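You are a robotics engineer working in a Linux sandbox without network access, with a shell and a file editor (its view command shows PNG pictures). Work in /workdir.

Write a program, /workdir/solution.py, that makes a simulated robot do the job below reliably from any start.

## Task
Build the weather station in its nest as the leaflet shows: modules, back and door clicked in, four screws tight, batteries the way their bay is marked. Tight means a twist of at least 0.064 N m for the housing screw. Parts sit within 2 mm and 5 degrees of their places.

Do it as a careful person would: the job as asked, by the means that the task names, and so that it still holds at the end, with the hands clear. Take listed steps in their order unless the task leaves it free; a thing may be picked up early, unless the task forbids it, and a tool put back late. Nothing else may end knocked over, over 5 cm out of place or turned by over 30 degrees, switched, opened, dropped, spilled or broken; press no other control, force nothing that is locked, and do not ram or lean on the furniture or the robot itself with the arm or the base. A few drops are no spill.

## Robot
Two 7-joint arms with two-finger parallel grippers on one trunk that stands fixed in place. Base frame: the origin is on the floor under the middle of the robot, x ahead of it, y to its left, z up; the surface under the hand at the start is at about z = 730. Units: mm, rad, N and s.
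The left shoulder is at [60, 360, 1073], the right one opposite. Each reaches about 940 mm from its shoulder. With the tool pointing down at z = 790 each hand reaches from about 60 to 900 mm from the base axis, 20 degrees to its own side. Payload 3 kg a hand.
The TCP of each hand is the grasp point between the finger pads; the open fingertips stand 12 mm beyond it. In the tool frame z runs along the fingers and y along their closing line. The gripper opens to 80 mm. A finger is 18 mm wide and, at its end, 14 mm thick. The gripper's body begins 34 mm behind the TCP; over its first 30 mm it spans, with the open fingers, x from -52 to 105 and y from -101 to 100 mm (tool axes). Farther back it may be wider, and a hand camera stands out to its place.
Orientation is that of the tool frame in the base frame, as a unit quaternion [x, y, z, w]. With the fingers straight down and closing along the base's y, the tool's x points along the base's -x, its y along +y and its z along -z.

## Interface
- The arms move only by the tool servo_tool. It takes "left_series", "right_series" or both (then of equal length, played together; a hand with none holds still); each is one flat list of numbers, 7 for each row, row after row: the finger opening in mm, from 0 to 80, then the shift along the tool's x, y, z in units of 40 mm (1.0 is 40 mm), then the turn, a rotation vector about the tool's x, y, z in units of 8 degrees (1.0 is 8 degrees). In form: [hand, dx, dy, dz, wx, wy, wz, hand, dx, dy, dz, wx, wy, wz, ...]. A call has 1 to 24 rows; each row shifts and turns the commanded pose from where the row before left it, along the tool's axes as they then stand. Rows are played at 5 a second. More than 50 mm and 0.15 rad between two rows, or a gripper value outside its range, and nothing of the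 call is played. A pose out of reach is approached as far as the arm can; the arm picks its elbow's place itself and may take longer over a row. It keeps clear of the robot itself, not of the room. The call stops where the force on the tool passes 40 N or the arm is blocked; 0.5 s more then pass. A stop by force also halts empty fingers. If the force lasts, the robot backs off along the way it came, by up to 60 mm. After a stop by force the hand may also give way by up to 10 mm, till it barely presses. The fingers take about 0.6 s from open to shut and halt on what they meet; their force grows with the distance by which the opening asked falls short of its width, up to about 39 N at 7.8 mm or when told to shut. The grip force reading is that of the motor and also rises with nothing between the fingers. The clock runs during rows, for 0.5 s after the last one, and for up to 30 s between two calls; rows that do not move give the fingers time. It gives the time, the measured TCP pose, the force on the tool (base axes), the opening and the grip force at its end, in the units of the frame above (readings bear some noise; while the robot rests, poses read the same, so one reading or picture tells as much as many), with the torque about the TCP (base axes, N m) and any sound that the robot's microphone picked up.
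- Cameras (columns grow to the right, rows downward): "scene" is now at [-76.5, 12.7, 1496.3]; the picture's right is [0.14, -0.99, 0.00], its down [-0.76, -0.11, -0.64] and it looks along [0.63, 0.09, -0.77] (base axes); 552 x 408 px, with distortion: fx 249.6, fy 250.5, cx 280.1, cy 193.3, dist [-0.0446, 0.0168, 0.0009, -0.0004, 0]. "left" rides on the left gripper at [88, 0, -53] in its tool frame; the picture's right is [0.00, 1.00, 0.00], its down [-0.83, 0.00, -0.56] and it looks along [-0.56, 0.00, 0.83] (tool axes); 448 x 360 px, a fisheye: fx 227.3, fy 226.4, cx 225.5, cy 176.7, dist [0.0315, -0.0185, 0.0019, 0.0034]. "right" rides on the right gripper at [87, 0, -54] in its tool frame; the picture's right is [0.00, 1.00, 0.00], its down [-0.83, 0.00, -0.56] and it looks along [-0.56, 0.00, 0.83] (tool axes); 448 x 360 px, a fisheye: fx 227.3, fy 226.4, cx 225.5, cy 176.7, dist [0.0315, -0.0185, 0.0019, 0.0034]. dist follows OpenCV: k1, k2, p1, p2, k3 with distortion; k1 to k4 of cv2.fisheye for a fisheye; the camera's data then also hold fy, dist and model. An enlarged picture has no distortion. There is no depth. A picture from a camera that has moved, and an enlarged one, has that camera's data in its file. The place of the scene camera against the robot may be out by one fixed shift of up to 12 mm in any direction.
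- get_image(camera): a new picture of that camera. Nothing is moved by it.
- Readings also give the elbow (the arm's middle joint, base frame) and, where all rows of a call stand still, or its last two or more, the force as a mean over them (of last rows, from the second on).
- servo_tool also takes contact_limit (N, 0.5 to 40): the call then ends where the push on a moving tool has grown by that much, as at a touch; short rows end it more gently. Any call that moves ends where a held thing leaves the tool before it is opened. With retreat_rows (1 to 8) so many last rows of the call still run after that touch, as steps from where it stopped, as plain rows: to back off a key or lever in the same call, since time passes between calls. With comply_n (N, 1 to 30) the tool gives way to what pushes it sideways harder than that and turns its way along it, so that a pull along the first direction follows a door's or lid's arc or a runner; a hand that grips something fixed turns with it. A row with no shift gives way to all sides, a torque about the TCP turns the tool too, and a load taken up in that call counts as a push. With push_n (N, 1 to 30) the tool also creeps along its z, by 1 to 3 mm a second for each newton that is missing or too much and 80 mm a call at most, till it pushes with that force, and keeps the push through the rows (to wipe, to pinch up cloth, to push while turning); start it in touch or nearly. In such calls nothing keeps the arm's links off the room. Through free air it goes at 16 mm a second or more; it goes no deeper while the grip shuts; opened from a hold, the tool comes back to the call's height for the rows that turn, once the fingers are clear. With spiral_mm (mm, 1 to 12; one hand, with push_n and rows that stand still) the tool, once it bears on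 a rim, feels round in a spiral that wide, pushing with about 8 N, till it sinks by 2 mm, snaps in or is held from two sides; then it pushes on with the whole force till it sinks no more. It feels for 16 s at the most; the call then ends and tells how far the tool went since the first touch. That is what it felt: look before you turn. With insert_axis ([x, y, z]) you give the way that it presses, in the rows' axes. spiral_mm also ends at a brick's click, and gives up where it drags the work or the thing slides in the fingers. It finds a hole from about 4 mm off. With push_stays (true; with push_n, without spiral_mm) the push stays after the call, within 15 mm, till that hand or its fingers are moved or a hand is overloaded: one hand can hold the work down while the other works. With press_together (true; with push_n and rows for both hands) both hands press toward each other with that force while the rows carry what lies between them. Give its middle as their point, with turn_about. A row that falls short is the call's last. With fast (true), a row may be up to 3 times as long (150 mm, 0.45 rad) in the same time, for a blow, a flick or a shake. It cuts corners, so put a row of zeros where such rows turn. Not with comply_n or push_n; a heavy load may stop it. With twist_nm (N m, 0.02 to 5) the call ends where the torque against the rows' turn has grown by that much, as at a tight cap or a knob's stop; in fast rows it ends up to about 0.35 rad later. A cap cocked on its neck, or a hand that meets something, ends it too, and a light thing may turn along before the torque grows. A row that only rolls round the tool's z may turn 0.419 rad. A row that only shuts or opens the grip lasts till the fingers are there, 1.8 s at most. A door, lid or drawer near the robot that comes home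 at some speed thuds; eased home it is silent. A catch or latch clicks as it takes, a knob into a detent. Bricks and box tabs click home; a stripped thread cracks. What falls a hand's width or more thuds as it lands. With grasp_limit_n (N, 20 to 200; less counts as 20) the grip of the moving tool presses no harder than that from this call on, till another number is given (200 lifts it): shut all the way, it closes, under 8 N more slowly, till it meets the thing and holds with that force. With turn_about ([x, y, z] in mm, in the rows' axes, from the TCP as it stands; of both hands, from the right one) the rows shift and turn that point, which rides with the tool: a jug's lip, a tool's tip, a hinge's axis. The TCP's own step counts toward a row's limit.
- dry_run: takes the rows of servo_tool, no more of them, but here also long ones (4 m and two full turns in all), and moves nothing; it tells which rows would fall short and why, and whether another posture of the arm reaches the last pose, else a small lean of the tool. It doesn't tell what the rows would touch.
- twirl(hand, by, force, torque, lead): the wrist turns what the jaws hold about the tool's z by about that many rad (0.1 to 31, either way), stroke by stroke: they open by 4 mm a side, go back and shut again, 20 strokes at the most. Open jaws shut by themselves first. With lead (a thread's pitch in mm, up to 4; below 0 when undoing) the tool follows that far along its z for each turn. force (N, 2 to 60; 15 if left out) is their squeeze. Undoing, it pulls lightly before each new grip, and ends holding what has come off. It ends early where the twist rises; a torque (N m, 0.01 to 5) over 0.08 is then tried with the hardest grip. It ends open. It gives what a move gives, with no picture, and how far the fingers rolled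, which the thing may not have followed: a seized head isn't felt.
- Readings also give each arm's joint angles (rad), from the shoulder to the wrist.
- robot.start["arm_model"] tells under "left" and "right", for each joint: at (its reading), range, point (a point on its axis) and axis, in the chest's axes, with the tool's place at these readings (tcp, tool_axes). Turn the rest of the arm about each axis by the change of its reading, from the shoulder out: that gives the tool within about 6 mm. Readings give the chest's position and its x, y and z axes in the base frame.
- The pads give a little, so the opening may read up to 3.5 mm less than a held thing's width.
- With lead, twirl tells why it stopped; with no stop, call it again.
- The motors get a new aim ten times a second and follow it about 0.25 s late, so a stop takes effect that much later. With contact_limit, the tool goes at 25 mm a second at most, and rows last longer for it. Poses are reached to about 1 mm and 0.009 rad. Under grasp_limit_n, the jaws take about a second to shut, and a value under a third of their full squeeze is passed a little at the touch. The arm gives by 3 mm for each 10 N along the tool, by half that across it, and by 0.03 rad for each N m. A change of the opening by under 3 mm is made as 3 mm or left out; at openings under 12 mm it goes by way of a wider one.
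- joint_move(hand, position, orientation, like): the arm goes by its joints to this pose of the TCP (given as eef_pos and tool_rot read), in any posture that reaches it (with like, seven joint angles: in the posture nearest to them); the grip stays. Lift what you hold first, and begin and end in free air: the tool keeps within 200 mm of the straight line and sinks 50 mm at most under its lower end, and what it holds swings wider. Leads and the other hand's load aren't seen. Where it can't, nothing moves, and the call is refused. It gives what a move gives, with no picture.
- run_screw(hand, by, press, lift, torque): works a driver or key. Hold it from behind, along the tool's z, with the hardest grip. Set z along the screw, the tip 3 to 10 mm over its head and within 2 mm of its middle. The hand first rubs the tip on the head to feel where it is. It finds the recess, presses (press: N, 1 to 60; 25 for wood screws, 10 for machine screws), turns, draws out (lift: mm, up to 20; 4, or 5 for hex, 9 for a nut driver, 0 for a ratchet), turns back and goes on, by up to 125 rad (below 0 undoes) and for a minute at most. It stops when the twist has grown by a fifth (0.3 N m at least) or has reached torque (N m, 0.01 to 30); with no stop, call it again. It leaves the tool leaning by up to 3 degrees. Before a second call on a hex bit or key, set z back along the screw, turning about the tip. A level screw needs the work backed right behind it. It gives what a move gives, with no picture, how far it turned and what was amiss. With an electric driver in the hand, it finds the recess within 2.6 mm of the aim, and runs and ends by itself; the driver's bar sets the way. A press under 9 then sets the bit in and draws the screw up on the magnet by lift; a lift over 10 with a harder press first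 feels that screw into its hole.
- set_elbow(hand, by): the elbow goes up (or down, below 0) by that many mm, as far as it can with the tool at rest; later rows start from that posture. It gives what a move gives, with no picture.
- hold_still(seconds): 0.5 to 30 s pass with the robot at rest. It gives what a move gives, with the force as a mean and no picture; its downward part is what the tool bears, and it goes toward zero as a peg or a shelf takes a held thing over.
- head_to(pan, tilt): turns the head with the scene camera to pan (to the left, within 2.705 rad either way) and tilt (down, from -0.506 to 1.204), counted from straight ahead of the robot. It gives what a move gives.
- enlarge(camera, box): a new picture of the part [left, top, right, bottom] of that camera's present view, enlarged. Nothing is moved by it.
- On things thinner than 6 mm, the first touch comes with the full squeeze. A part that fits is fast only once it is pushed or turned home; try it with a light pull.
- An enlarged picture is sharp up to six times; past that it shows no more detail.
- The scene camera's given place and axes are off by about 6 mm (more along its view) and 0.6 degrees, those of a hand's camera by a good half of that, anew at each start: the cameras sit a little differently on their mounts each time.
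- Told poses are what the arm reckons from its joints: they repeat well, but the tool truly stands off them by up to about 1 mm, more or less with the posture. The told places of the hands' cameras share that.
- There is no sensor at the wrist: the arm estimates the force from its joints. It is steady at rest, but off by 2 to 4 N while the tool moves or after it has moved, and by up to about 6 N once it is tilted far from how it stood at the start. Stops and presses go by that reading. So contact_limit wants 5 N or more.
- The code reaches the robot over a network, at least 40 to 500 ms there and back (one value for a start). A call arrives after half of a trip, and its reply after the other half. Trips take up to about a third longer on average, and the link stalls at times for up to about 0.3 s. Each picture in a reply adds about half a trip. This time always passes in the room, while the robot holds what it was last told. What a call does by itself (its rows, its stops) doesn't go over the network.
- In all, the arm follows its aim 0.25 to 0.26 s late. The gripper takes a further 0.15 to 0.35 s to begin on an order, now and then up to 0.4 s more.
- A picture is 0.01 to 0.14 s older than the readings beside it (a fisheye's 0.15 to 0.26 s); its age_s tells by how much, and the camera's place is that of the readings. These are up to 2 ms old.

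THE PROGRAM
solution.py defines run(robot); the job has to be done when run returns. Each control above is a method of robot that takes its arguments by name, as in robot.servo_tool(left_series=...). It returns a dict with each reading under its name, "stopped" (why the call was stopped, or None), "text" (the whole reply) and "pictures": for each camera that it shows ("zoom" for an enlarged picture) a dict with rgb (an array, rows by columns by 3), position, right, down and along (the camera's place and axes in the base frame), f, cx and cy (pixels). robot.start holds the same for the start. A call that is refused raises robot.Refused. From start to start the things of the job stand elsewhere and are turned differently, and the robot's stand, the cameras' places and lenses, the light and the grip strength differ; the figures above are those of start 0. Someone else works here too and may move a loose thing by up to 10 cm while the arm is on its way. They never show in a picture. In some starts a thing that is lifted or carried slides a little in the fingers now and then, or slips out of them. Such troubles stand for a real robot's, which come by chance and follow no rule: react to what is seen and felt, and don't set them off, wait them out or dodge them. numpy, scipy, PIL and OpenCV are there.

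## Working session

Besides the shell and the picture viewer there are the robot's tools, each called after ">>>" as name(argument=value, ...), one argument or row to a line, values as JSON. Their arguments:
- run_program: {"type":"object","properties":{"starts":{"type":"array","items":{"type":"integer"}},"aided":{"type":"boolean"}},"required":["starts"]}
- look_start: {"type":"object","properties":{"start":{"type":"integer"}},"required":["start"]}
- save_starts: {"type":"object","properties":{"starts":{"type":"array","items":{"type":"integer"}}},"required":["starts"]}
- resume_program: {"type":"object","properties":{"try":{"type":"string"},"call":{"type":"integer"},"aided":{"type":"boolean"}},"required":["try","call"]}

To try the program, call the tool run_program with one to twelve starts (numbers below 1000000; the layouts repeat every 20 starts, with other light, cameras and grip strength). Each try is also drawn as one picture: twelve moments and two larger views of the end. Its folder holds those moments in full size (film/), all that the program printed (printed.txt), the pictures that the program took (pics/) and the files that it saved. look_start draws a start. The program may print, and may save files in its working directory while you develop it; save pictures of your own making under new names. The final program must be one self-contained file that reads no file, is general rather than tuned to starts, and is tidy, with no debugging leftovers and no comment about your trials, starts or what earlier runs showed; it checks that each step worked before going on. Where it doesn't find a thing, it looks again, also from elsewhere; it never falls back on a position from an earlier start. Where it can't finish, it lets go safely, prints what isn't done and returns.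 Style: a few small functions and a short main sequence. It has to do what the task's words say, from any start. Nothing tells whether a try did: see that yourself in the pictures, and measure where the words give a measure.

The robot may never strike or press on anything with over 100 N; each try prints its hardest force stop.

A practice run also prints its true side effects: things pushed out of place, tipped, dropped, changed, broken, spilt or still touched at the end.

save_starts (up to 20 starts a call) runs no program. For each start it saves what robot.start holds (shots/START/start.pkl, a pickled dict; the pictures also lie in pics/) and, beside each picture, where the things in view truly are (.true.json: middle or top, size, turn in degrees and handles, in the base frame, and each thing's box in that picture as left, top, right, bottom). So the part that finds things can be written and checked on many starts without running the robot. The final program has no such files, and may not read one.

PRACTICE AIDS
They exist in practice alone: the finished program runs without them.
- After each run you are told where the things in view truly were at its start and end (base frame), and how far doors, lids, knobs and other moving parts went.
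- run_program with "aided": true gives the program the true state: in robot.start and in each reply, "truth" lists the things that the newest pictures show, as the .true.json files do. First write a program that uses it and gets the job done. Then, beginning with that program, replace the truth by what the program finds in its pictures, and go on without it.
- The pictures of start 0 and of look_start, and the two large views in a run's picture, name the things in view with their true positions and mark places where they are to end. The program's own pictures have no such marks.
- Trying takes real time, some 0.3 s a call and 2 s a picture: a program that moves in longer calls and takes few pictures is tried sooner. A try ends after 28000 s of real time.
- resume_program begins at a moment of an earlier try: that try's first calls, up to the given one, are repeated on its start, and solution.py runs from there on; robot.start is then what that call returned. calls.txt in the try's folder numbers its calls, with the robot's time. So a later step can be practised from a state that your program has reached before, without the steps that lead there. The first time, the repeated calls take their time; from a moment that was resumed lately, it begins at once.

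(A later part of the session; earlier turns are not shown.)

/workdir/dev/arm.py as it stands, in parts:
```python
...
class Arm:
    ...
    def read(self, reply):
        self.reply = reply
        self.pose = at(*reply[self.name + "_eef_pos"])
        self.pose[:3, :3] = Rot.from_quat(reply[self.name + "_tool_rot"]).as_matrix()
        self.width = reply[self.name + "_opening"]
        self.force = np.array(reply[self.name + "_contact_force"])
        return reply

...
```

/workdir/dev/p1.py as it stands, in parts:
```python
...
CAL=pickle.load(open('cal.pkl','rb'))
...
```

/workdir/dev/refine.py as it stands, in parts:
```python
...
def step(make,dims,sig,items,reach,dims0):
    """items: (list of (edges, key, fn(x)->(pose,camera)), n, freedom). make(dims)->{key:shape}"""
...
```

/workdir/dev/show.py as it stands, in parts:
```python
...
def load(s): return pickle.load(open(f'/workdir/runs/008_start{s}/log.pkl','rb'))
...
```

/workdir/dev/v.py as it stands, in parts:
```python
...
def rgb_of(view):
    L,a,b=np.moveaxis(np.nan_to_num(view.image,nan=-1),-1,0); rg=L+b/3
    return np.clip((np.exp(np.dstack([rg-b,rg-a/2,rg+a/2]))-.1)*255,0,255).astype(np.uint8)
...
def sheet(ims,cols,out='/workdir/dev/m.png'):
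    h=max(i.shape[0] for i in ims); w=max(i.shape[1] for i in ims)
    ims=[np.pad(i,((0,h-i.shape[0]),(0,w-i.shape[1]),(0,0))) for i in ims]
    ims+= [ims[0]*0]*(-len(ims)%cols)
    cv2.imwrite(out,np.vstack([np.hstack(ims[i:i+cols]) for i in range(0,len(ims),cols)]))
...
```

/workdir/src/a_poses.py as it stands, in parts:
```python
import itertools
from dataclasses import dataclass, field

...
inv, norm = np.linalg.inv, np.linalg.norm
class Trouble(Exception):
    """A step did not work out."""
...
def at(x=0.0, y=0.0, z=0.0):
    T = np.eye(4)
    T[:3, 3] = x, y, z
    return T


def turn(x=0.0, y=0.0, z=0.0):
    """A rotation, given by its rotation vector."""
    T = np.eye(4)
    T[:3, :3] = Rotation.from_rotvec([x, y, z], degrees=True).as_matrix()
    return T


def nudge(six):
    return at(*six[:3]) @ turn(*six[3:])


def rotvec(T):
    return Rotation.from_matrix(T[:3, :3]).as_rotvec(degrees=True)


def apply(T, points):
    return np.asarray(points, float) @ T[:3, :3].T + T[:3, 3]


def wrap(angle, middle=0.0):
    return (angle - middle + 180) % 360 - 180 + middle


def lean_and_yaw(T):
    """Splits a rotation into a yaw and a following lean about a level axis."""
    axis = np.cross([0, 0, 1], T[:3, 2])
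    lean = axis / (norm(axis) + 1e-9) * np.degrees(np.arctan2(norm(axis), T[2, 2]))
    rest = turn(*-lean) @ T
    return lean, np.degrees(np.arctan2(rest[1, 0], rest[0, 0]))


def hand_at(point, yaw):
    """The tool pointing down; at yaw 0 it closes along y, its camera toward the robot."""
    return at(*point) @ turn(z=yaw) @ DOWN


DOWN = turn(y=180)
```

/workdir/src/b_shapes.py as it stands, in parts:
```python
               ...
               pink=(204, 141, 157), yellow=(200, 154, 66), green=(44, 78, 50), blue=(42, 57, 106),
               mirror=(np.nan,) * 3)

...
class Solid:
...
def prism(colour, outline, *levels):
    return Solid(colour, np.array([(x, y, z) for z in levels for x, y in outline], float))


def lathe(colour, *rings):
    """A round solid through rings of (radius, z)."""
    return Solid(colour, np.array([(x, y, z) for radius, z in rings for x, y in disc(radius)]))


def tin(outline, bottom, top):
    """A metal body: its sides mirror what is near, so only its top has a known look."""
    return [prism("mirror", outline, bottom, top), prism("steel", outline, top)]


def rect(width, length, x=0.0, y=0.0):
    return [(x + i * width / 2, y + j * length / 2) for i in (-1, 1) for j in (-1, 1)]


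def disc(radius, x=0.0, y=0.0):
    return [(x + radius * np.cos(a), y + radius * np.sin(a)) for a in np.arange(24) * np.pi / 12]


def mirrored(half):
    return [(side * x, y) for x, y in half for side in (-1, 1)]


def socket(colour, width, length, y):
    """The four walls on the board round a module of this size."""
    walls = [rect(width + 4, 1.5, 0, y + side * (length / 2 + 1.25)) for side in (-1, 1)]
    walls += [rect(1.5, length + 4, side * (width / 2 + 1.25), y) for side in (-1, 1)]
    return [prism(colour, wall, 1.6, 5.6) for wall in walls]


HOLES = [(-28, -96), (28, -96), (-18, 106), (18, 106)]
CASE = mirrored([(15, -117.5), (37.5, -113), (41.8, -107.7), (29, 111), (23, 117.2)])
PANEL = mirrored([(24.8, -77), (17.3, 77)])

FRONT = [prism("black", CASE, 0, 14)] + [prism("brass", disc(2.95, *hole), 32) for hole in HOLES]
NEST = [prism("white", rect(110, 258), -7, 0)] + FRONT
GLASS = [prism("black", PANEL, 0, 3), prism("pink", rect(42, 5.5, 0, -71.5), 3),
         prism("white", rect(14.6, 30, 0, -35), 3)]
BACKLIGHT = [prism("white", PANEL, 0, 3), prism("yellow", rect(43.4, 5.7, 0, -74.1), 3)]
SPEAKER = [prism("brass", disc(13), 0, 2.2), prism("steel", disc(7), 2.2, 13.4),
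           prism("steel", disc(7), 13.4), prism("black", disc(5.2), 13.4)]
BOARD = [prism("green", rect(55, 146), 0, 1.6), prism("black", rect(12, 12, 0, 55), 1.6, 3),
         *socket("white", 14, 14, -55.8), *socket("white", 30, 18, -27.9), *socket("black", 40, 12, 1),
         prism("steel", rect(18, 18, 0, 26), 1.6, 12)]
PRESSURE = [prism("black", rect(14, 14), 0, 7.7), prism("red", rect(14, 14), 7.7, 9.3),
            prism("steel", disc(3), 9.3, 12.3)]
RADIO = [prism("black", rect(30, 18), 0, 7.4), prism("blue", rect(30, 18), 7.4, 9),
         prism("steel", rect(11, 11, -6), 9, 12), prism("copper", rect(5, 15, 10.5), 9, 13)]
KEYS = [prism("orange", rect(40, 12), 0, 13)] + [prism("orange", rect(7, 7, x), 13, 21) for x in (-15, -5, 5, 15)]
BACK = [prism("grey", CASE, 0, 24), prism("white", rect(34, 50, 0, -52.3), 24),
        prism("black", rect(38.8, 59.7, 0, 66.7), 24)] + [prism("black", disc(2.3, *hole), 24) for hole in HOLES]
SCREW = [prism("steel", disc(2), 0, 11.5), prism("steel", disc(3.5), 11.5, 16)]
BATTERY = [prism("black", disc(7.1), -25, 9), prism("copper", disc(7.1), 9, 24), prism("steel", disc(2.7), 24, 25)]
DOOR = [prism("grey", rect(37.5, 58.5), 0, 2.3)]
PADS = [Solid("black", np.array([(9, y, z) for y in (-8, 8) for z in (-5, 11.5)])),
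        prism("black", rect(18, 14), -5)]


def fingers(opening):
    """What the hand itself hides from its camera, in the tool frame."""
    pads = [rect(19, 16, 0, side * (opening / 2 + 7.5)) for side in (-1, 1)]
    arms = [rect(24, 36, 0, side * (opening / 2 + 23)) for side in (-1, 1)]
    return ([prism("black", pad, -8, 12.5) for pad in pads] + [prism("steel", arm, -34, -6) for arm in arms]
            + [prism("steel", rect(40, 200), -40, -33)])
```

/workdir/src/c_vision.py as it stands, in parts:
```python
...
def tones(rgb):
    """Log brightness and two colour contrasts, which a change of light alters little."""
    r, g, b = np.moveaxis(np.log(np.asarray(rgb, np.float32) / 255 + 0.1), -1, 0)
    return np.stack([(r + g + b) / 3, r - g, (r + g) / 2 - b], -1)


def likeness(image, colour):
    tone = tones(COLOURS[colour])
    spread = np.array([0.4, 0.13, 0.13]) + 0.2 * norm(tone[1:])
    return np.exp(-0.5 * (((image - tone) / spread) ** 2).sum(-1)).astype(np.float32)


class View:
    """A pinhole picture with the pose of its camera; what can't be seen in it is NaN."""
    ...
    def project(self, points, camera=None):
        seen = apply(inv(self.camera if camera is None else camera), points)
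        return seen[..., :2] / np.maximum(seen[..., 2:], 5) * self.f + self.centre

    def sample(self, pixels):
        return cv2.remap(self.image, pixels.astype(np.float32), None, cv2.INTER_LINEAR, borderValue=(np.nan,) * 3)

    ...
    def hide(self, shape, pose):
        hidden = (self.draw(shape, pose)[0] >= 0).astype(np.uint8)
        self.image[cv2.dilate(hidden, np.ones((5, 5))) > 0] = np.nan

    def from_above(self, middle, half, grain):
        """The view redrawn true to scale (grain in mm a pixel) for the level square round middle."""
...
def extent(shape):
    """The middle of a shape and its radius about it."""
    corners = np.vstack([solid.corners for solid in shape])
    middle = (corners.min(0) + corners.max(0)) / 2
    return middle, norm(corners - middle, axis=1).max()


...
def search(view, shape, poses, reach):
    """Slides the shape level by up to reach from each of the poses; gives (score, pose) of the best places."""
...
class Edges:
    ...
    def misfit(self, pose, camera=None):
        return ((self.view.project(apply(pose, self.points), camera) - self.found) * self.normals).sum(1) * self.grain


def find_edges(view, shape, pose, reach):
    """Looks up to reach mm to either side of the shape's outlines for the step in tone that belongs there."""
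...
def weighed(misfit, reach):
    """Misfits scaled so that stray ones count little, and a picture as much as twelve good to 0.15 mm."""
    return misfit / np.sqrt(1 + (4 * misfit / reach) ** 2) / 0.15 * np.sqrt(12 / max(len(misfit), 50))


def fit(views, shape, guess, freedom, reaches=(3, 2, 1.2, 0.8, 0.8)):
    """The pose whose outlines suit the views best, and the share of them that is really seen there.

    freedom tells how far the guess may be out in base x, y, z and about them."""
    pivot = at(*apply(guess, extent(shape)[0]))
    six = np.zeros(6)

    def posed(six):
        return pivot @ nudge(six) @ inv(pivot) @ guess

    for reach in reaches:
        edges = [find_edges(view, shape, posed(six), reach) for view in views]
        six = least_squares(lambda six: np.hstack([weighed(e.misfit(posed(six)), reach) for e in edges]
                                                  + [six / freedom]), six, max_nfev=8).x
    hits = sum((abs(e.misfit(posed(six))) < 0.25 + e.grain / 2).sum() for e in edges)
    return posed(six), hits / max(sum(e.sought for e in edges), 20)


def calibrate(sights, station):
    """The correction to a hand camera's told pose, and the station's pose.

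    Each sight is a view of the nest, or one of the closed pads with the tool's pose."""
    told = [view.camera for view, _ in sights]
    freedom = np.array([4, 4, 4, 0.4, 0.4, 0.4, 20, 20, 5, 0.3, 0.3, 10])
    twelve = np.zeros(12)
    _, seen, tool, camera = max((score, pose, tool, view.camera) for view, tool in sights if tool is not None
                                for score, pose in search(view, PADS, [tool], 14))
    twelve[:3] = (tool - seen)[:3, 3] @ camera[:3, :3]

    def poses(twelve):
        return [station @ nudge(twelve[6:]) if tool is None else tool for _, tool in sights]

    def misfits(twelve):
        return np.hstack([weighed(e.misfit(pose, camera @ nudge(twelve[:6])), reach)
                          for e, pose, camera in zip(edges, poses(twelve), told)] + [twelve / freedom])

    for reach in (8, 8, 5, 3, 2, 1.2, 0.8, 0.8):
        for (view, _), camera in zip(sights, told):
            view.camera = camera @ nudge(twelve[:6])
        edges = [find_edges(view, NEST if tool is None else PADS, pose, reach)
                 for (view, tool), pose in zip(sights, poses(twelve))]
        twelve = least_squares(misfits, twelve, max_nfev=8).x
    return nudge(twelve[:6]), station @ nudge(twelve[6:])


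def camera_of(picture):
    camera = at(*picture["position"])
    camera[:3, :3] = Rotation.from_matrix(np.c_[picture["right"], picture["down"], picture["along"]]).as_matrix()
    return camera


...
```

```bash
cd /workdir && python3 - <<'EOF'
s=open('src/b_shapes.py').read()
i=s.index('def socket(')
s=s[:i]+'''def socket(colour, width, length, y):
    """The four walls on the board round a module of this size."""
    walls = [rect(width + 4, 1.5, 0, y + side * (length / 2 + 1.25)) for side in (-1, 1)]
    walls += [rect(1.5, length + 4, side * (width / 2 + 1.25), y) for side in (-1, 1)]
    return [prism(colour, wall, 1.6, 5.3) for wall in walls]


def moved(shape, pose):
    return [Solid(solid.colour, apply(pose, solid.corners)) for solid in shape]


def corners_of(shape):
    return np.vstack([solid.corners for solid in shape])


HOLES = [(-28, -96), (28, -96), (-18, 106), (18, 106)]
CASE = mirrored([(10, -117.4), (35.8, -112.7), (42, -107.4), (29.2, 109.3), (28.6, 114.8), (22.8, 117.1)])
PANEL = mirrored([(24.8, -77), (17.25, 77)])

FRONT = [prism("black", CASE, 0.5, 12.4)] + [prism("brass", disc(2.96, *hole), 31.8) for hole in HOLES]
NEST = [prism("white", rect(111, 259), -3.6, -1)] + FRONT
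GLASS = [prism("black", PANEL, 0, 3), prism("pink", rect(42.4, 5.4, 0, -71.65), 3),
         prism("white", rect(14.5, 30.3, 0, -35), 3)]
BACKLIGHT = [prism("white", PANEL, 0, 3), prism("yellow", rect(43.6, 5.9, 0, -74.2), 3)]
SPEAKER = [prism("brass", disc(13), 0, 2), *tin(disc(7.3), 2, 13), prism("black", disc(5), 13)]
BOARD = [prism("green", rect(55, 146), 0, 1.6), prism("black", rect(12, 12, 0, 55), 1.6, 2.4),
         *socket("white", 14, 14, -56), *socket("white", 30, 18, -28.1), *socket("black", 40, 12, 1),
         *tin(rect(18, 18, 0, 26), 1.6, 11.5)]
PRESSURE = [prism("black", rect(13.9, 13.9), 0, 7.8), prism("red", rect(13.9, 13.9), 7.8, 9.3),
            *tin(disc(3), 9.3, 11.6)]
RADIO = [prism("black", rect(30, 18), 0, 7.2), prism("blue", rect(30, 18), 7.2, 8.8),
         *tin(rect(11, 10, -6.5), 8.8, 11.7), prism("mirror", rect(5, 16, 10.5), 8.8, 13.5)]
KEYS = [prism("orange", rect(39.8, 12), 0, 13)] + [prism("orange", rect(6.7, 6.7, 9.6 * k - 14.4), 13, 21)
                                                   for k in range(4)]
BACK = [prism("grey", CASE, 0, 24), prism("white", rect(34.2, 50.3, 0, -52.2), 24),
        prism("black", rect(38.8, 59.8, 0, 66.7), 24)] + [prism("black", disc(2.3, *hole), 24) for hole in HOLES]
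SCREW = [lathe("steel", (1.15, 0), (1.9, 0.9), (1.9, 11.8)), lathe("steel", (3.5, 11.8), (3.5, 15), (2.8, 16))]
BATTERY = moved([prism("black", disc(7), -25, 7.7), prism("copper", disc(7), 7.7, 23.5),
                 prism("mirror", disc(2.7), 23.5, 25.3)], at(z=7) @ turn(x=90))
DOOR = [prism("grey", rect(37.6, 58.8), 0, 2.2), prism("grey", rect(2.5, 24), 2.2, 6)]
DRIVER = [lathe("black", (0.6, 0), (2.5, 4), (2.5, 16)), prism("steel", disc(2.6), 16, 101),
          prism("yellow", disc(14), 101, 129), prism("black", disc(16), 129, 191),
          lathe("yellow", (16, 191), (13, 204))]
PADS = [Solid("black", np.array([(9, y, z) for y in (-8.4, 8.4) for z in (-6, 10.5)])),
        prism("black", rect(17.4, 14, 0.3), -6)]


def fingers(opening):
    """What the hand itself hides from its camera, in the tool frame."""
    pads = [rect(19, 16, 0, side * (opening / 2 + 7.5)) for side in (-1, 1)]
    arms = [rect(24, 36, 0, side * (opening / 2 + 23)) for side in (-1, 1)]
    return ([prism("black", pad, -8, 12.5) for pad in pads] + [prism("steel", arm, -34, -6) for arm in arms]
            + [prism("steel", rect(40, 200), -40, -33)])
'''
open('src/b_shapes.py','w').write(s)
EOF
cd dev && cat > t.py <<'EOF'
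from p1 import *
ims=[]
for s in STARTS:
    N,LOG,TR=get(s)
    for e in LOG:
        if e['tag']=='survey' and e['hand']=='right':
            v=mk(e,CAL[s,'right'])
            o=v.from_above(N+[-150,-85,9],125,.4)
            if np.isfinite(o.image[100:-100,300]).all(): ims.append((255*(rgb_of(o)/255.)**.7).astype(np.uint8)[:,200:420])
    e=[e for e in LOG if e['tag']=='survey'][0]; o=mk(e).from_above(N*[1,1,0]+[0,170,738],12,1).image; t=mk(e).from_above(N*[1,1,0]+[-60,450,730],12,1).image
    print(s,np.nanmedian(o,(0,1)),np.nanmedian(t,(0,1)), rgb_of(View(np.nanmedian(o,(0,1))[None,None],0,0,(0,0)))[0,0,::-1],rgb_of(View(np.nanmedian(t,(0,1))[None,None],0,0,(0,0)))[0,0,::-1])
print(len(ims))
im=cv2.imread('/workdir/runs/031_start0/pics/221_zoom.png')
sheet(ims[:4]+[im],5)
EOF
python3 t.py
```

```text
0 [-0.1  -0.2  -0.24] [-0.18  0.15  0.29] [168 210 246] [227 193 150]
1 [-0.46 -0.2  -0.24] [-0.54  0.14  0.27] [108 137 163] [149 126  98]
2 [-0.32 -0.19 -0.22] [-0.4   0.15  0.31] [130 163 188] [178 149 114]
4 [-0.2  -0.21 -0.28] [-0.29  0.12  0.23] [146 187 226] [193 168 138]
5 [-0.12 -0.27 -0.32] [-0.23  0.06  0.17] [151 207 254] [195 183 155]
6 [-0.27 -0.21 -0.27] [-0.36  0.12  0.24] [133 171 206] [179 155 125]
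8 [-0.48 -0.13 -0.17] [-0.56  0.22  0.36] [113 133 150] [158 122  89]
11 [-0.36 -0.24 -0.29] [-0.44  0.11  0.24] [117 155 189] [161 142 113]
13 [-0.37 -0.22 -0.25] [-0.45  0.13  0.27] [120 155 183] [164 141 110]
18 [-0.24 -0.24 -0.31] [-0.33  0.09  0.21] [134 179 221] [179 161 133]
10
```

View /workdir/dev/m.png

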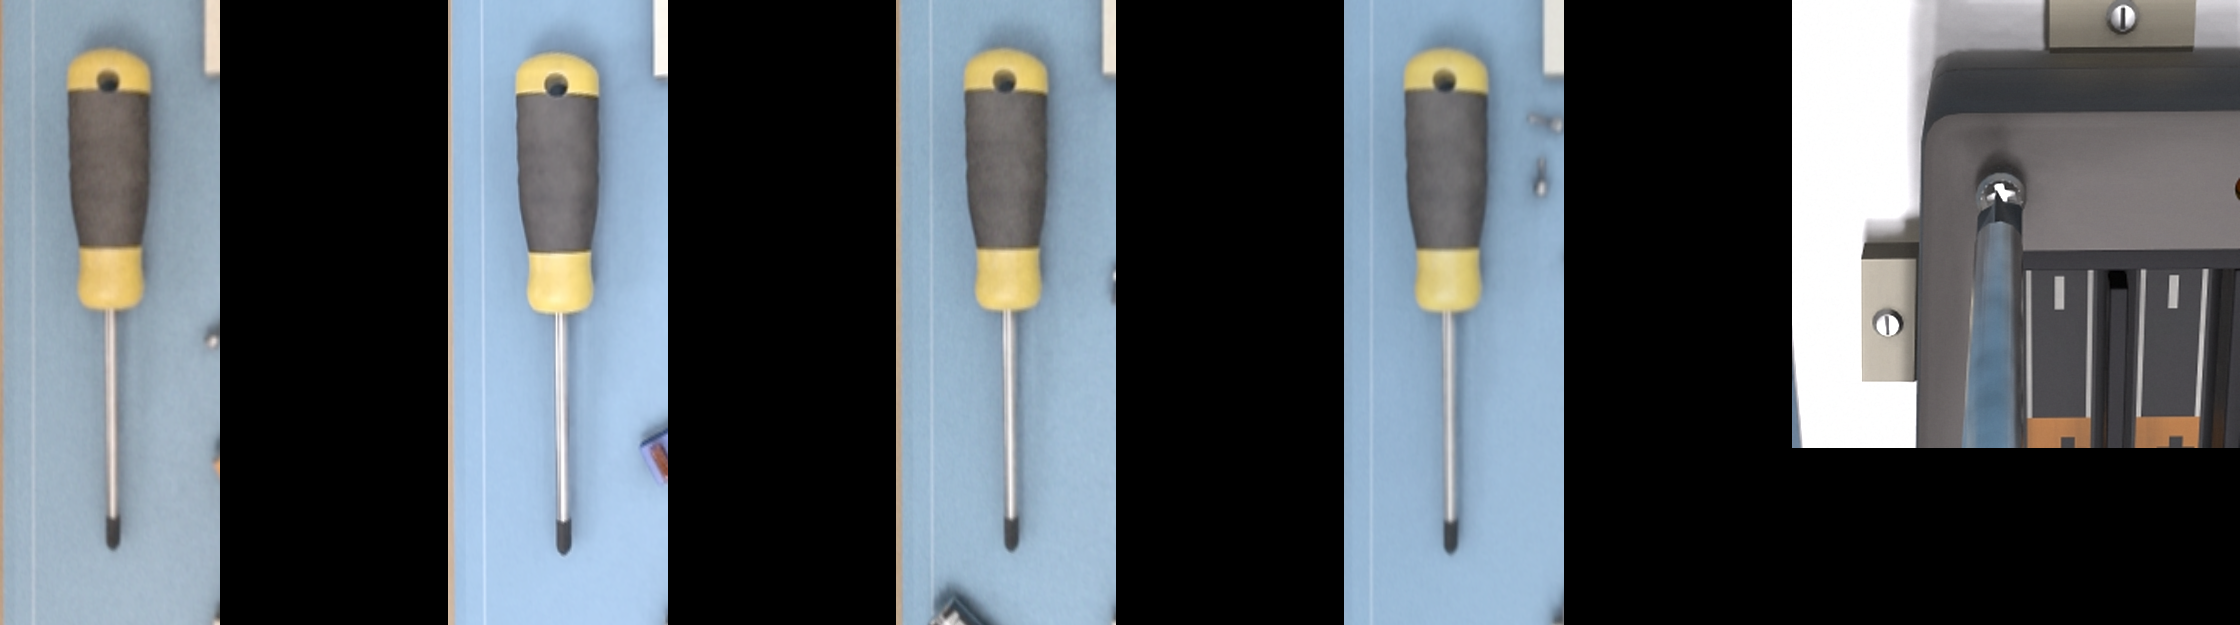

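```bash
cd /workdir && python3 - <<'EOF'
s=open('src/b_shapes.py').read()
a=s.index('BATTERY = '); b=s.index('PADS = ')
s=s[:a]+'''BATTERY = [prism("black", disc(7), -25, 7.7), prism("copper", disc(7), 7.7, 23.5),
           prism("mirror", disc(2.7), 23.5, 25.3)]
DOOR = [prism("grey", rect(37.6, 58.8), 0, 2.2), prism("grey", rect(2.5, 24), 2.2, 6)]
DRIVER = [lathe("black", (0.6, 0), (2.5, 4), (2.5, 14)), prism("steel", disc(2.6), 14, 100),
          lathe("yellow", (9, 100), (13, 105), (12.5, 125)), lathe("grey", (12.5, 125), (16, 150), (16.4, 188)),
          lathe("yellow", (16.4, 188), (15, 198), (7, 204))]
'''+s[b:]
s=s.replace('''def moved(shape, pose):
    return [Solid(solid.colour, apply(pose, solid.corners)) for solid in shape]


''','')
s=s.replace('''               mirror=(np.nan,) * 3)''','''               mat=(125, 162, 195), wood=(175, 152, 120), mirror=(np.nan,) * 3)''')
open('src/b_shapes.py','w').write(s)

s=open('src/c_vision.py').read()
s=s.replace("    corners = np.vstack([solid.corners for solid in shape])\n    middle","    corners = corners_of(shape)\n    middle")
a=s.index('def calibrate('); b=s.index('def camera_of(')
s=s[:a]+'''def best_match(views, shape, poses, reach):
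    """The best place that search finds in any of the views."""
    matches = [match for view in views for match in search(view, shape, poses, reach)]
    if not matches:
        raise Trouble("it is not to be seen")
    return max(matches, key=lambda match: match[0])[1]


def share_of(view, points, *colours):
    """The share of these points that show one of the colours, hidden ones left out."""
    seen = view.sample(view.project(points)[None])[0]
    alike = np.max([likeness(seen, colour) for colour in colours], axis=0)
    return 1 - np.mean(alike < 0.3)


def calibrate(nest_views, pad_views, station):
    """The correction to a hand camera's told pose, and the station's pose.

    The views of the closed finger pads are given in the tool frame."""
    views = nest_views + pad_views
    told = [view.camera for view in views]
    freedom = np.array([4, 4, 4, 0.4, 0.4, 0.4, 20, 20, 3, 0.3, 0.3, 10])
    twelve = np.zeros(12)
    twelve[:3] = -best_match(pad_views, PADS, [np.eye(4)], 14)[:3, 3] @ told[-1][:3, :3]
    views[0].camera = told[0] @ nudge(twelve[:6])
    station = best_match(views[:1], NEST, [station @ turn(z=yaw) for yaw in range(-6, 7, 2)], 60)

    def things(twelve):
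        return [(NEST, station @ nudge(twelve[6:]))] * len(nest_views) + [(PADS, np.eye(4))] * len(pad_views)

    def misfits(twelve):
        return np.hstack([weighed(e.misfit(pose, camera @ nudge(twelve[:6])), reach)
                          for e, (_, pose), camera in zip(edges, things(twelve), told)] + [twelve / freedom])

    for reach in (8, 8, 5, 3, 2, 1.2, 0.8, 0.8):
        for view, camera in zip(views, told):
            view.camera = camera @ nudge(twelve[:6])
        edges = [find_edges(view, *thing, reach) for view, thing in zip(views, things(twelve))]
        twelve = least_squares(misfits, twelve, max_nfev=8).x
    return nudge(twelve[:6]), station @ nudge(twelve[6:])
'''
s=s.replace("reaches=(3, 2, 1.2, 0.8, 0.8)","reaches=(4, 3, 2, 1.2, 0.8, 0.8)")
open('src/c_vision.py','w').write(s)

s=open('src/a_poses.py').read()
s=s.replace('''def hand_at(point, yaw):''','''def yaw_of(tool):
    return lean_and_yaw(tool @ DOWN)[1]


def hand_at(point, yaw):''').replace("from dataclasses import dataclass, field","from dataclasses import dataclass")
s=s.replace("DOWN = turn(y=180)\n","DOWN = turn(y=180)\nUP = np.array([0.0, 0.0, 1.0])\n")
open('src/a_poses.py','w').write(s)
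EOF
cat > src/d_parts.py <<'EOF'
# ------------------------------------------------- how each part is handled

@dataclass
class Grip:
    """Where the fingertips go on a part. It serves to "fit" it, to "pass" it on, or only to "shift" it."""
    role: str
    tips: np.ndarray
    width: float
    slack: float = 2.0

    @property
    def opening(self):
        return min(self.width + 14, 80)


def across(role, point, yaw, width, slack=2.0, frame=np.eye(4)):
    """A grip from above, with the hand either way round."""
    return [Grip(role, frame @ hand_at(point, yaw + flip), width, slack) for flip in (0, 180)]


def lying(along, tilt=90):
    """The level frame at this point of the axis of a part that lies with its top toward -y."""
    return at(z=along) @ turn(x=-tilt)


@dataclass
class Part:
    """entry and stop: how far over its seat the part begins to go in, and how far over it it is let go.

    spin: the smallest turn about its z that leaves it the same. rests: the ways it may lie on a level top."""
    name: str
    shape: list
    grips: list
    entry: float
    stop: float
    spin: int = 360
    rests: tuple = (np.eye(4),)


glass = Part("display glass", GLASS, across("fit", (0, -4.7, 0.5), 90, 42.2), 13, 10)
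backlight = Part("backlight", BACKLIGHT, across("fit", (0, -4.7, 0.5), 90, 42.2), 10, 7)
speaker = Part("speaker", SPEAKER, across("fit", (0, 0, 9.2), 0, 12.5), 5, 0, spin=30)
board = Part("main board", BOARD, across("fit", (0, 26, 3), 90, 17.2), 9, 0)
keys = Part("key block", KEYS, across("fit", (0, 0, 6), 90, 38.7) + across("shift", (0, 0, 2), 0, 11, 7),
            6, 0, spin=180)
radio = Part("radio module", RADIO, across("fit", (0, 0, 5), 90, 29) + across("shift", (0, 0, 2), 0, 17, 4), 6, 1)
pressure = Part("pressure module", PRESSURE,
                across("fit", (0, 0, 5.4), 90, 13.2)
                + across("pass", (0, 0, -5), -90, 13.2, frame=lying(-5.5))[:1]
                + across("shift", (0, 0, -5), 90, 13.2, 8, lying(4.6))
                + across("shift", (0, 0, -5), 0, 10, 8, lying(5.8)),
                6, 1, spin=90, rests=(np.eye(4), at(y=5, z=7) @ turn(x=90)))
back = Part("back", BACK, across("fit", (0, 10, 10), 90, 71), 6, 1.5)
screw = Part("screw", SCREW,
             across("fit", (0, 0, 11.8), 90, 6)
             + across("pass", (0, 0, -1.2), -90, 2, frame=lying(-2, 80))[:1]
             + across("shift", (0, 0, -3), 90, 6, frame=lying(18, 80))
             + across("shift", (0, 0, -3), 0, 15, frame=lying(8, 80)),
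             10, 0, spin=30, rests=(at(z=4), at(y=8, z=1.6) @ turn(x=80)))
battery = Part("battery", BATTERY,
               across("fit", (0, 0, -1.8), 90, 12.8, frame=lying(0))
               + across("shift", (0, 0, -3), 0, 49, 4, lying(0)),
               16, 11, rests=(at(z=7) @ turn(x=90),))
door = Part("battery door", DOOR, across("fit", (0, 0, 2.6), 90, 2), 4.5, 1.3, spin=180)
driver = Part("screwdriver", DRIVER,
              across("fit", (0, 0, 162.5), 90, 33.2) + across("pass", (0, 0, -12), -90, 28, frame=lying(126, 86.6))[:1],
              0, 0, spin=30, rests=(at(y=102, z=5) @ turn(x=86.6),))


@dataclass
class Base:
    """What a part is fitted to, and its pose in the station."""
    shape: list
    pose: np.ndarray


@dataclass
class Seat:
    """A part's pose on its base, and where the fingertips are when they have clicked it home."""
    part: Part
    base: Base
    pose: np.ndarray
    press: np.ndarray = None


IN_FRONT, ON_BOARD, IN_BACK = Base(FRONT, at()), Base(BOARD, at(0, -3.15, 12.2)), Base(BACK, at(z=11))
HOUSING_SEATS = [
    Seat(glass, IN_FRONT, at(0, 15, 3.5)),
    Seat(backlight, IN_FRONT, at(0, 15, 6.5)),
    Seat(speaker, IN_FRONT, at(0, -96, 4)),
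    Seat(board, IN_FRONT, ON_BOARD.pose),
    Seat(keys, ON_BOARD, at(0, 1, 1.6)),
    Seat(radio, ON_BOARD, at(0, -28, 1.6), hand_at((0, -28, 13.6), 90)),
    Seat(pressure, ON_BOARD, at(0, -55.9, 1.6), hand_at((0, -55.9, 13.6), 90)),
    Seat(back, IN_FRONT, IN_BACK.pose, hand_at((0, 20, 35), 90))]
SCREW_SEATS = [Seat(screw, IN_BACK, at(*hole, 16)) for hole in HOLES]
DOOR_SEAT = Seat(door, IN_BACK, at(0, 66.6, 21.7), hand_at((0, 66.6, 27.7), 0))
BAY_X, BAY_Y = (-9.1, 9.1), 66.5
EOF
cat > src/e_robot.py <<'EOF'
# ------------------------------------------------- the robot

TIP = 12.0
TABLE = 730.0
MAT = TABLE + 8
CLEAR = TABLE + 63


def camera_of(picture):
    camera = at(*picture["position"])
    camera[:3, :3] = Rotation.from_matrix(np.c_[picture["right"], picture["down"], picture["along"]]).as_matrix()
    return camera


class Camera:
    """carrier gives the present pose of what the camera rides on."""

    def __init__(self, robot, name, carrier):
        self.robot, self.name, self.carrier = robot, name, carrier
        self.lens = robot.get_image(camera=name)["pictures"][name]
        self.mount, self.correction = inv(carrier()) @ camera_of(self.lens), np.eye(4)

    def look(self, points, margin):
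        """An enlarged view of these points, and of margin mm round them."""
        seen = apply(inv(self.carrier() @ self.mount @ self.correction), np.atleast_2d(points))
        distance = norm(seen, axis=1, keepdims=True)
        if self.lens.get("model") == "fisheye":
            rays = seen[:, :2] / norm(seen[:, :2], axis=1, keepdims=True) * np.arccos(seen[:, 2:] / distance)
        else:
            rays = seen[:, :2] / seen[:, 2:]
        centre, size = np.array([self.lens["cx"], self.lens["cy"]]), np.array(self.lens["rgb"].shape[1::-1])
        low = np.clip(centre + self.lens["f"] * (rays - margin / distance).min(0), 0, size - 40)
        high = np.clip(centre + self.lens["f"] * (rays + margin / distance).max(0), low + 40, size)
        picture = self.robot.enlarge(camera=self.name, box=[int(v) for v in (*low, *high)])["pictures"]["zoom"]
        return View(tones(picture["rgb"]), camera_of(picture) @ self.correction, picture["f"],
                    (picture["cx"], picture["cy"]))


@dataclass
class Load:
    """A held part: its pose in the tool frame, and the one that its grip is meant to give."""
    part: Part
    grip: Grip
    pose: np.ndarray
    meant: np.ndarray


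class Arm:
    def __init__(self, cell, name, side):
        self.cell, self.name, self.side = cell, name, side
        self.shoulder = np.array([60, 360 * side, 1073])
        self.home = hand_at((380, 520 * side, 950), -30 * side)
        self.camera = Camera(cell.robot, name, lambda: self.pose)
        self.jaws, self.load = min(self.width, 80), None

    @property
    def pose(self):
        pose = at(*self.cell.reply[self.name + "_eef_pos"])
        pose[:3, :3] = Rotation.from_quat(self.cell.reply[self.name + "_tool_rot"]).as_matrix()
        return pose

    @property
    def width(self):
        return self.cell.reply[self.name + "_opening"]

    @property
    def other(self):
        return self.cell.arms[self.side > 0]

    def bearing(self, tool):
        dx, dy, _ = tool[:3, 3] - self.shoulder
        return np.degrees(np.arctan2(dy, dx))

    def easy_yaw(self, tool):
        """The yaw in the middle of the wrist's range, with the tool at this place."""
        return self.bearing(tool) - 45 * self.side

    def twist(self, tool):
        return abs(wrap(yaw_of(tool) - self.easy_yaw(tool)))

    def stretch(self, tool):
        """How far the arm's wrist is from its shoulder."""
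        wrist = apply(tool, [0, 0, -207]) - self.shoulder
        along = wrist @ tool[:3, 2]
        return np.hypot(along, norm(wrist - along * tool[:3, 2]) - 88)

    def outline(self):
        """Corners of the fingertips, and of the gripper's body."""
        return np.vstack([prism("", rect(18, self.jaws + 28), TIP).corners, prism("", rect(157, 202, 26), -34).corners])

    def reaches(self, tool):
        """Whether the tool gets there, with its body over the mat and clear of the leaflet that leans behind it."""
        x, _, z = apply(tool, self.outline()).T
        behind = x - self.cell.station[0, 3] - 0.78 * (z - TABLE)
        return self.stretch(tool) < 712 and behind.max() < 195 and z[4:].min() > MAT + 8

    def within_reach(self, tool):
        inward = (self.shoulder - tool[:3, 3]) * [1, 1, 0]
        return next(near for near in (at(*inward * share) @ tool for share in np.arange(0, 1, 0.01))
                    if self.reaches(near))

    def clear_height(self, tool):
        """The height at which the hand, turned like this, passes over the work with its load."""
        corners = self.outline()
        if self.load:
            corners = np.vstack([corners, apply(self.load.pose, corners_of(self.load.part.shape))])
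        return CLEAR - (corners @ tool[2, :3]).min()

    def play(self, rows, **options):
        series = [float(value) for row in rows for value in (self.jaws, *row)]
        return self.cell.call("servo_tool", **{self.name + "_series": series}, **options)

    def move(self, *goals, unwind=False):
        """Goes through these poses in straight lines; with unwind, to the last one the wrist's easy way round."""
        def station(pose, yaw_near):
            lean, yaw = lean_and_yaw(pose @ DOWN)
            return np.r_[pose[:3, 3], lean[:2], wrap(yaw, yaw_near)]

        roll = np.degrees(self.cell.reply[self.name + "_joint angles"][6])
        path = [station(self.pose, self.bearing(self.pose) + self.side * roll)]
        for goal in goals:
            end = station(goal, path[-1][5])
            if unwind and abs(end[5] - self.easy_yaw(goal)) > 186:
                end = station(goal, self.easy_yaw(goal))
            way = end - path[-1]
            rows = int(max(norm(way[:3]) / 45, (norm(way[3:5]) + abs(way[5])) / 8.3)) + 1
            path += list(np.linspace(path[-1], end, rows + 1)[1:])
        poses = [at(*p[:3]) @ turn(*p[3:5]) @ turn(z=p[5]) @ DOWN for p in path]
        steps = [inv(a) @ b for a, b in zip(poses, poses[1:])]
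        rows = [np.r_[step[:3, 3] / 40, rotvec(step) / 8] for step in steps] + [np.zeros(6)]
        for k in range(0, len(rows), 24):
            if stopped := self.play(rows[k:k + 24])["stopped"]:
                raise Trouble(f"the {self.name} hand was stopped: {stopped}")

    def is_at(self, goal):
        error = inv(goal) @ self.pose
        return norm(error[:3, 3]) < 4 and norm(rotvec(error)) < 2

    def go(self, *goals, unwind=False):
        """Moves, and makes sure that the hand arrives."""
        self.move(*goals, unwind=unwind)
        for _ in range(2):
            if not self.is_at(goals[-1]):
                self.move(goals[-1])
        if not self.is_at(goals[-1]):
            raise Trouble(f"the {self.name} hand fell short of its aim")

    def rise(self):
        if (missing := self.clear_height(self.pose) - self.pose[2, 3]) > 5:
            self.go(at(z=missing) @ self.pose)

    def travel(self, goal):
        """Goes to a pose over the top of the work; far turns are made away from the leaflet."""
        if goal is not self.home and not self.other.load:
            self.other.park()
        self.rise()
        start, level = self.pose, max(self.clear_height(self.pose), self.clear_height(goal), goal[2, 3])
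        path = [at(z=max(level - start[2, 3], 0)) @ start, at(z=level - goal[2, 3]) @ goal]
        if norm(rotvec(inv(start) @ goal)) > 10 or self.twist(goal) > 150:
            path[1:1] = [at(x=min(self.cell.station[0, 3] + 100 - pose[0, 3], 0)) @ pose for pose in path]
        path.append(goal)
        self.go(*[b for a, b in zip([start] + path, path[:-1]) if not np.allclose(a, b)], goal, unwind=True)

    def park(self):
        if not self.is_at(self.home):
            self.travel(self.home)

    def lower(self, goal, start, up=UP):
        """Goes in short steps from start mm before the goal to it; gives how far before it the hand was held up."""
        self.go(at(*up * start) @ goal)
        for height in np.linspace(start, 0, int(start / 3.5) + 2)[1:]:
            self.move(at(*up * height) @ goal)
            left = (self.pose - goal)[:3, 3] @ up
            if left > height + 2:
                break
        if left > height + 1:
            self.move(at(*up * (left - height)) @ self.pose)
        return left

    def grip(self, jaws):
        self.jaws = jaws
        self.play([np.zeros(6)])

    def holds(self):
        return bool(self.load) and self.width > max(self.load.grip.width - 4, 0.6)

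    def close_on(self, part, grip, pose, tool):
        """Shuts the fingers, which centre the part and square it up, and notes how it then lies in them."""
        meant = inv(tool) @ pose
        self.grip(0)
        offset = (inv(self.pose) @ tool)[:3, 3] * [1, 0, 1]
        tips = inv(meant @ grip.tips)
        square = at(z=TIP) @ turn(y=-rotvec(tips)[1]) @ inv(grip.tips)
        self.load = Load(part, grip, at(*offset + ((meant - square)[:3, 3] * 0)) @ square, at(z=TIP) @ inv(grip.tips))
        if not self.holds() or self.width > grip.width + 4:
            self.release()
            raise Trouble(f"the {part.name} was not gripped")

    def release(self):
        self.load = None
        self.grip(min(self.width + 10, 80))

    def look(self, points, margin):
        view = self.camera.look(points, margin)
        view.hide(fingers(self.width), self.pose)
        return view

    def check_load(self):
        """Looks at how the part really lies in the fingers."""
        part = self.load.part
        if not self.holds():
            raise Trouble(f"the {part.name} has slipped out")
        view = self.look(apply(self.pose @ self.load.pose, corners_of(part.shape)), 10)
        view.camera = inv(self.pose) @ view.camera
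        self.load.pose = fit([view], part.shape, self.load.pose, np.array([0.4, 0.2, 1.2, 0.4, 2, 0.6]))[0]


class Cell:
    """The robot, and what it knows of the workplace."""

    def __init__(self, robot):
        self.robot, self.clicks = robot, 0
        self.station = at(570, 0, TABLE + 15)
        self.seated, self.blocked, self.last_seen = [], [], {}
        self.call("head_to", pan=0, tilt=0.8)
        self.head = Camera(robot, "scene", at)
        self.arms = [Arm(self, "left", 1), Arm(self, "right", -1)]

    def call(self, tool, **arguments):
        self.reply = getattr(self.robot, tool)(**arguments)
        self.clicks += "snap" in self.reply["text"]
        return self.reply

    def park(self):
        for arm in sorted(self.arms, key=lambda arm: -arm.pose[2, 3]):
            arm.park()
EOF
```

```text
(no output)
```

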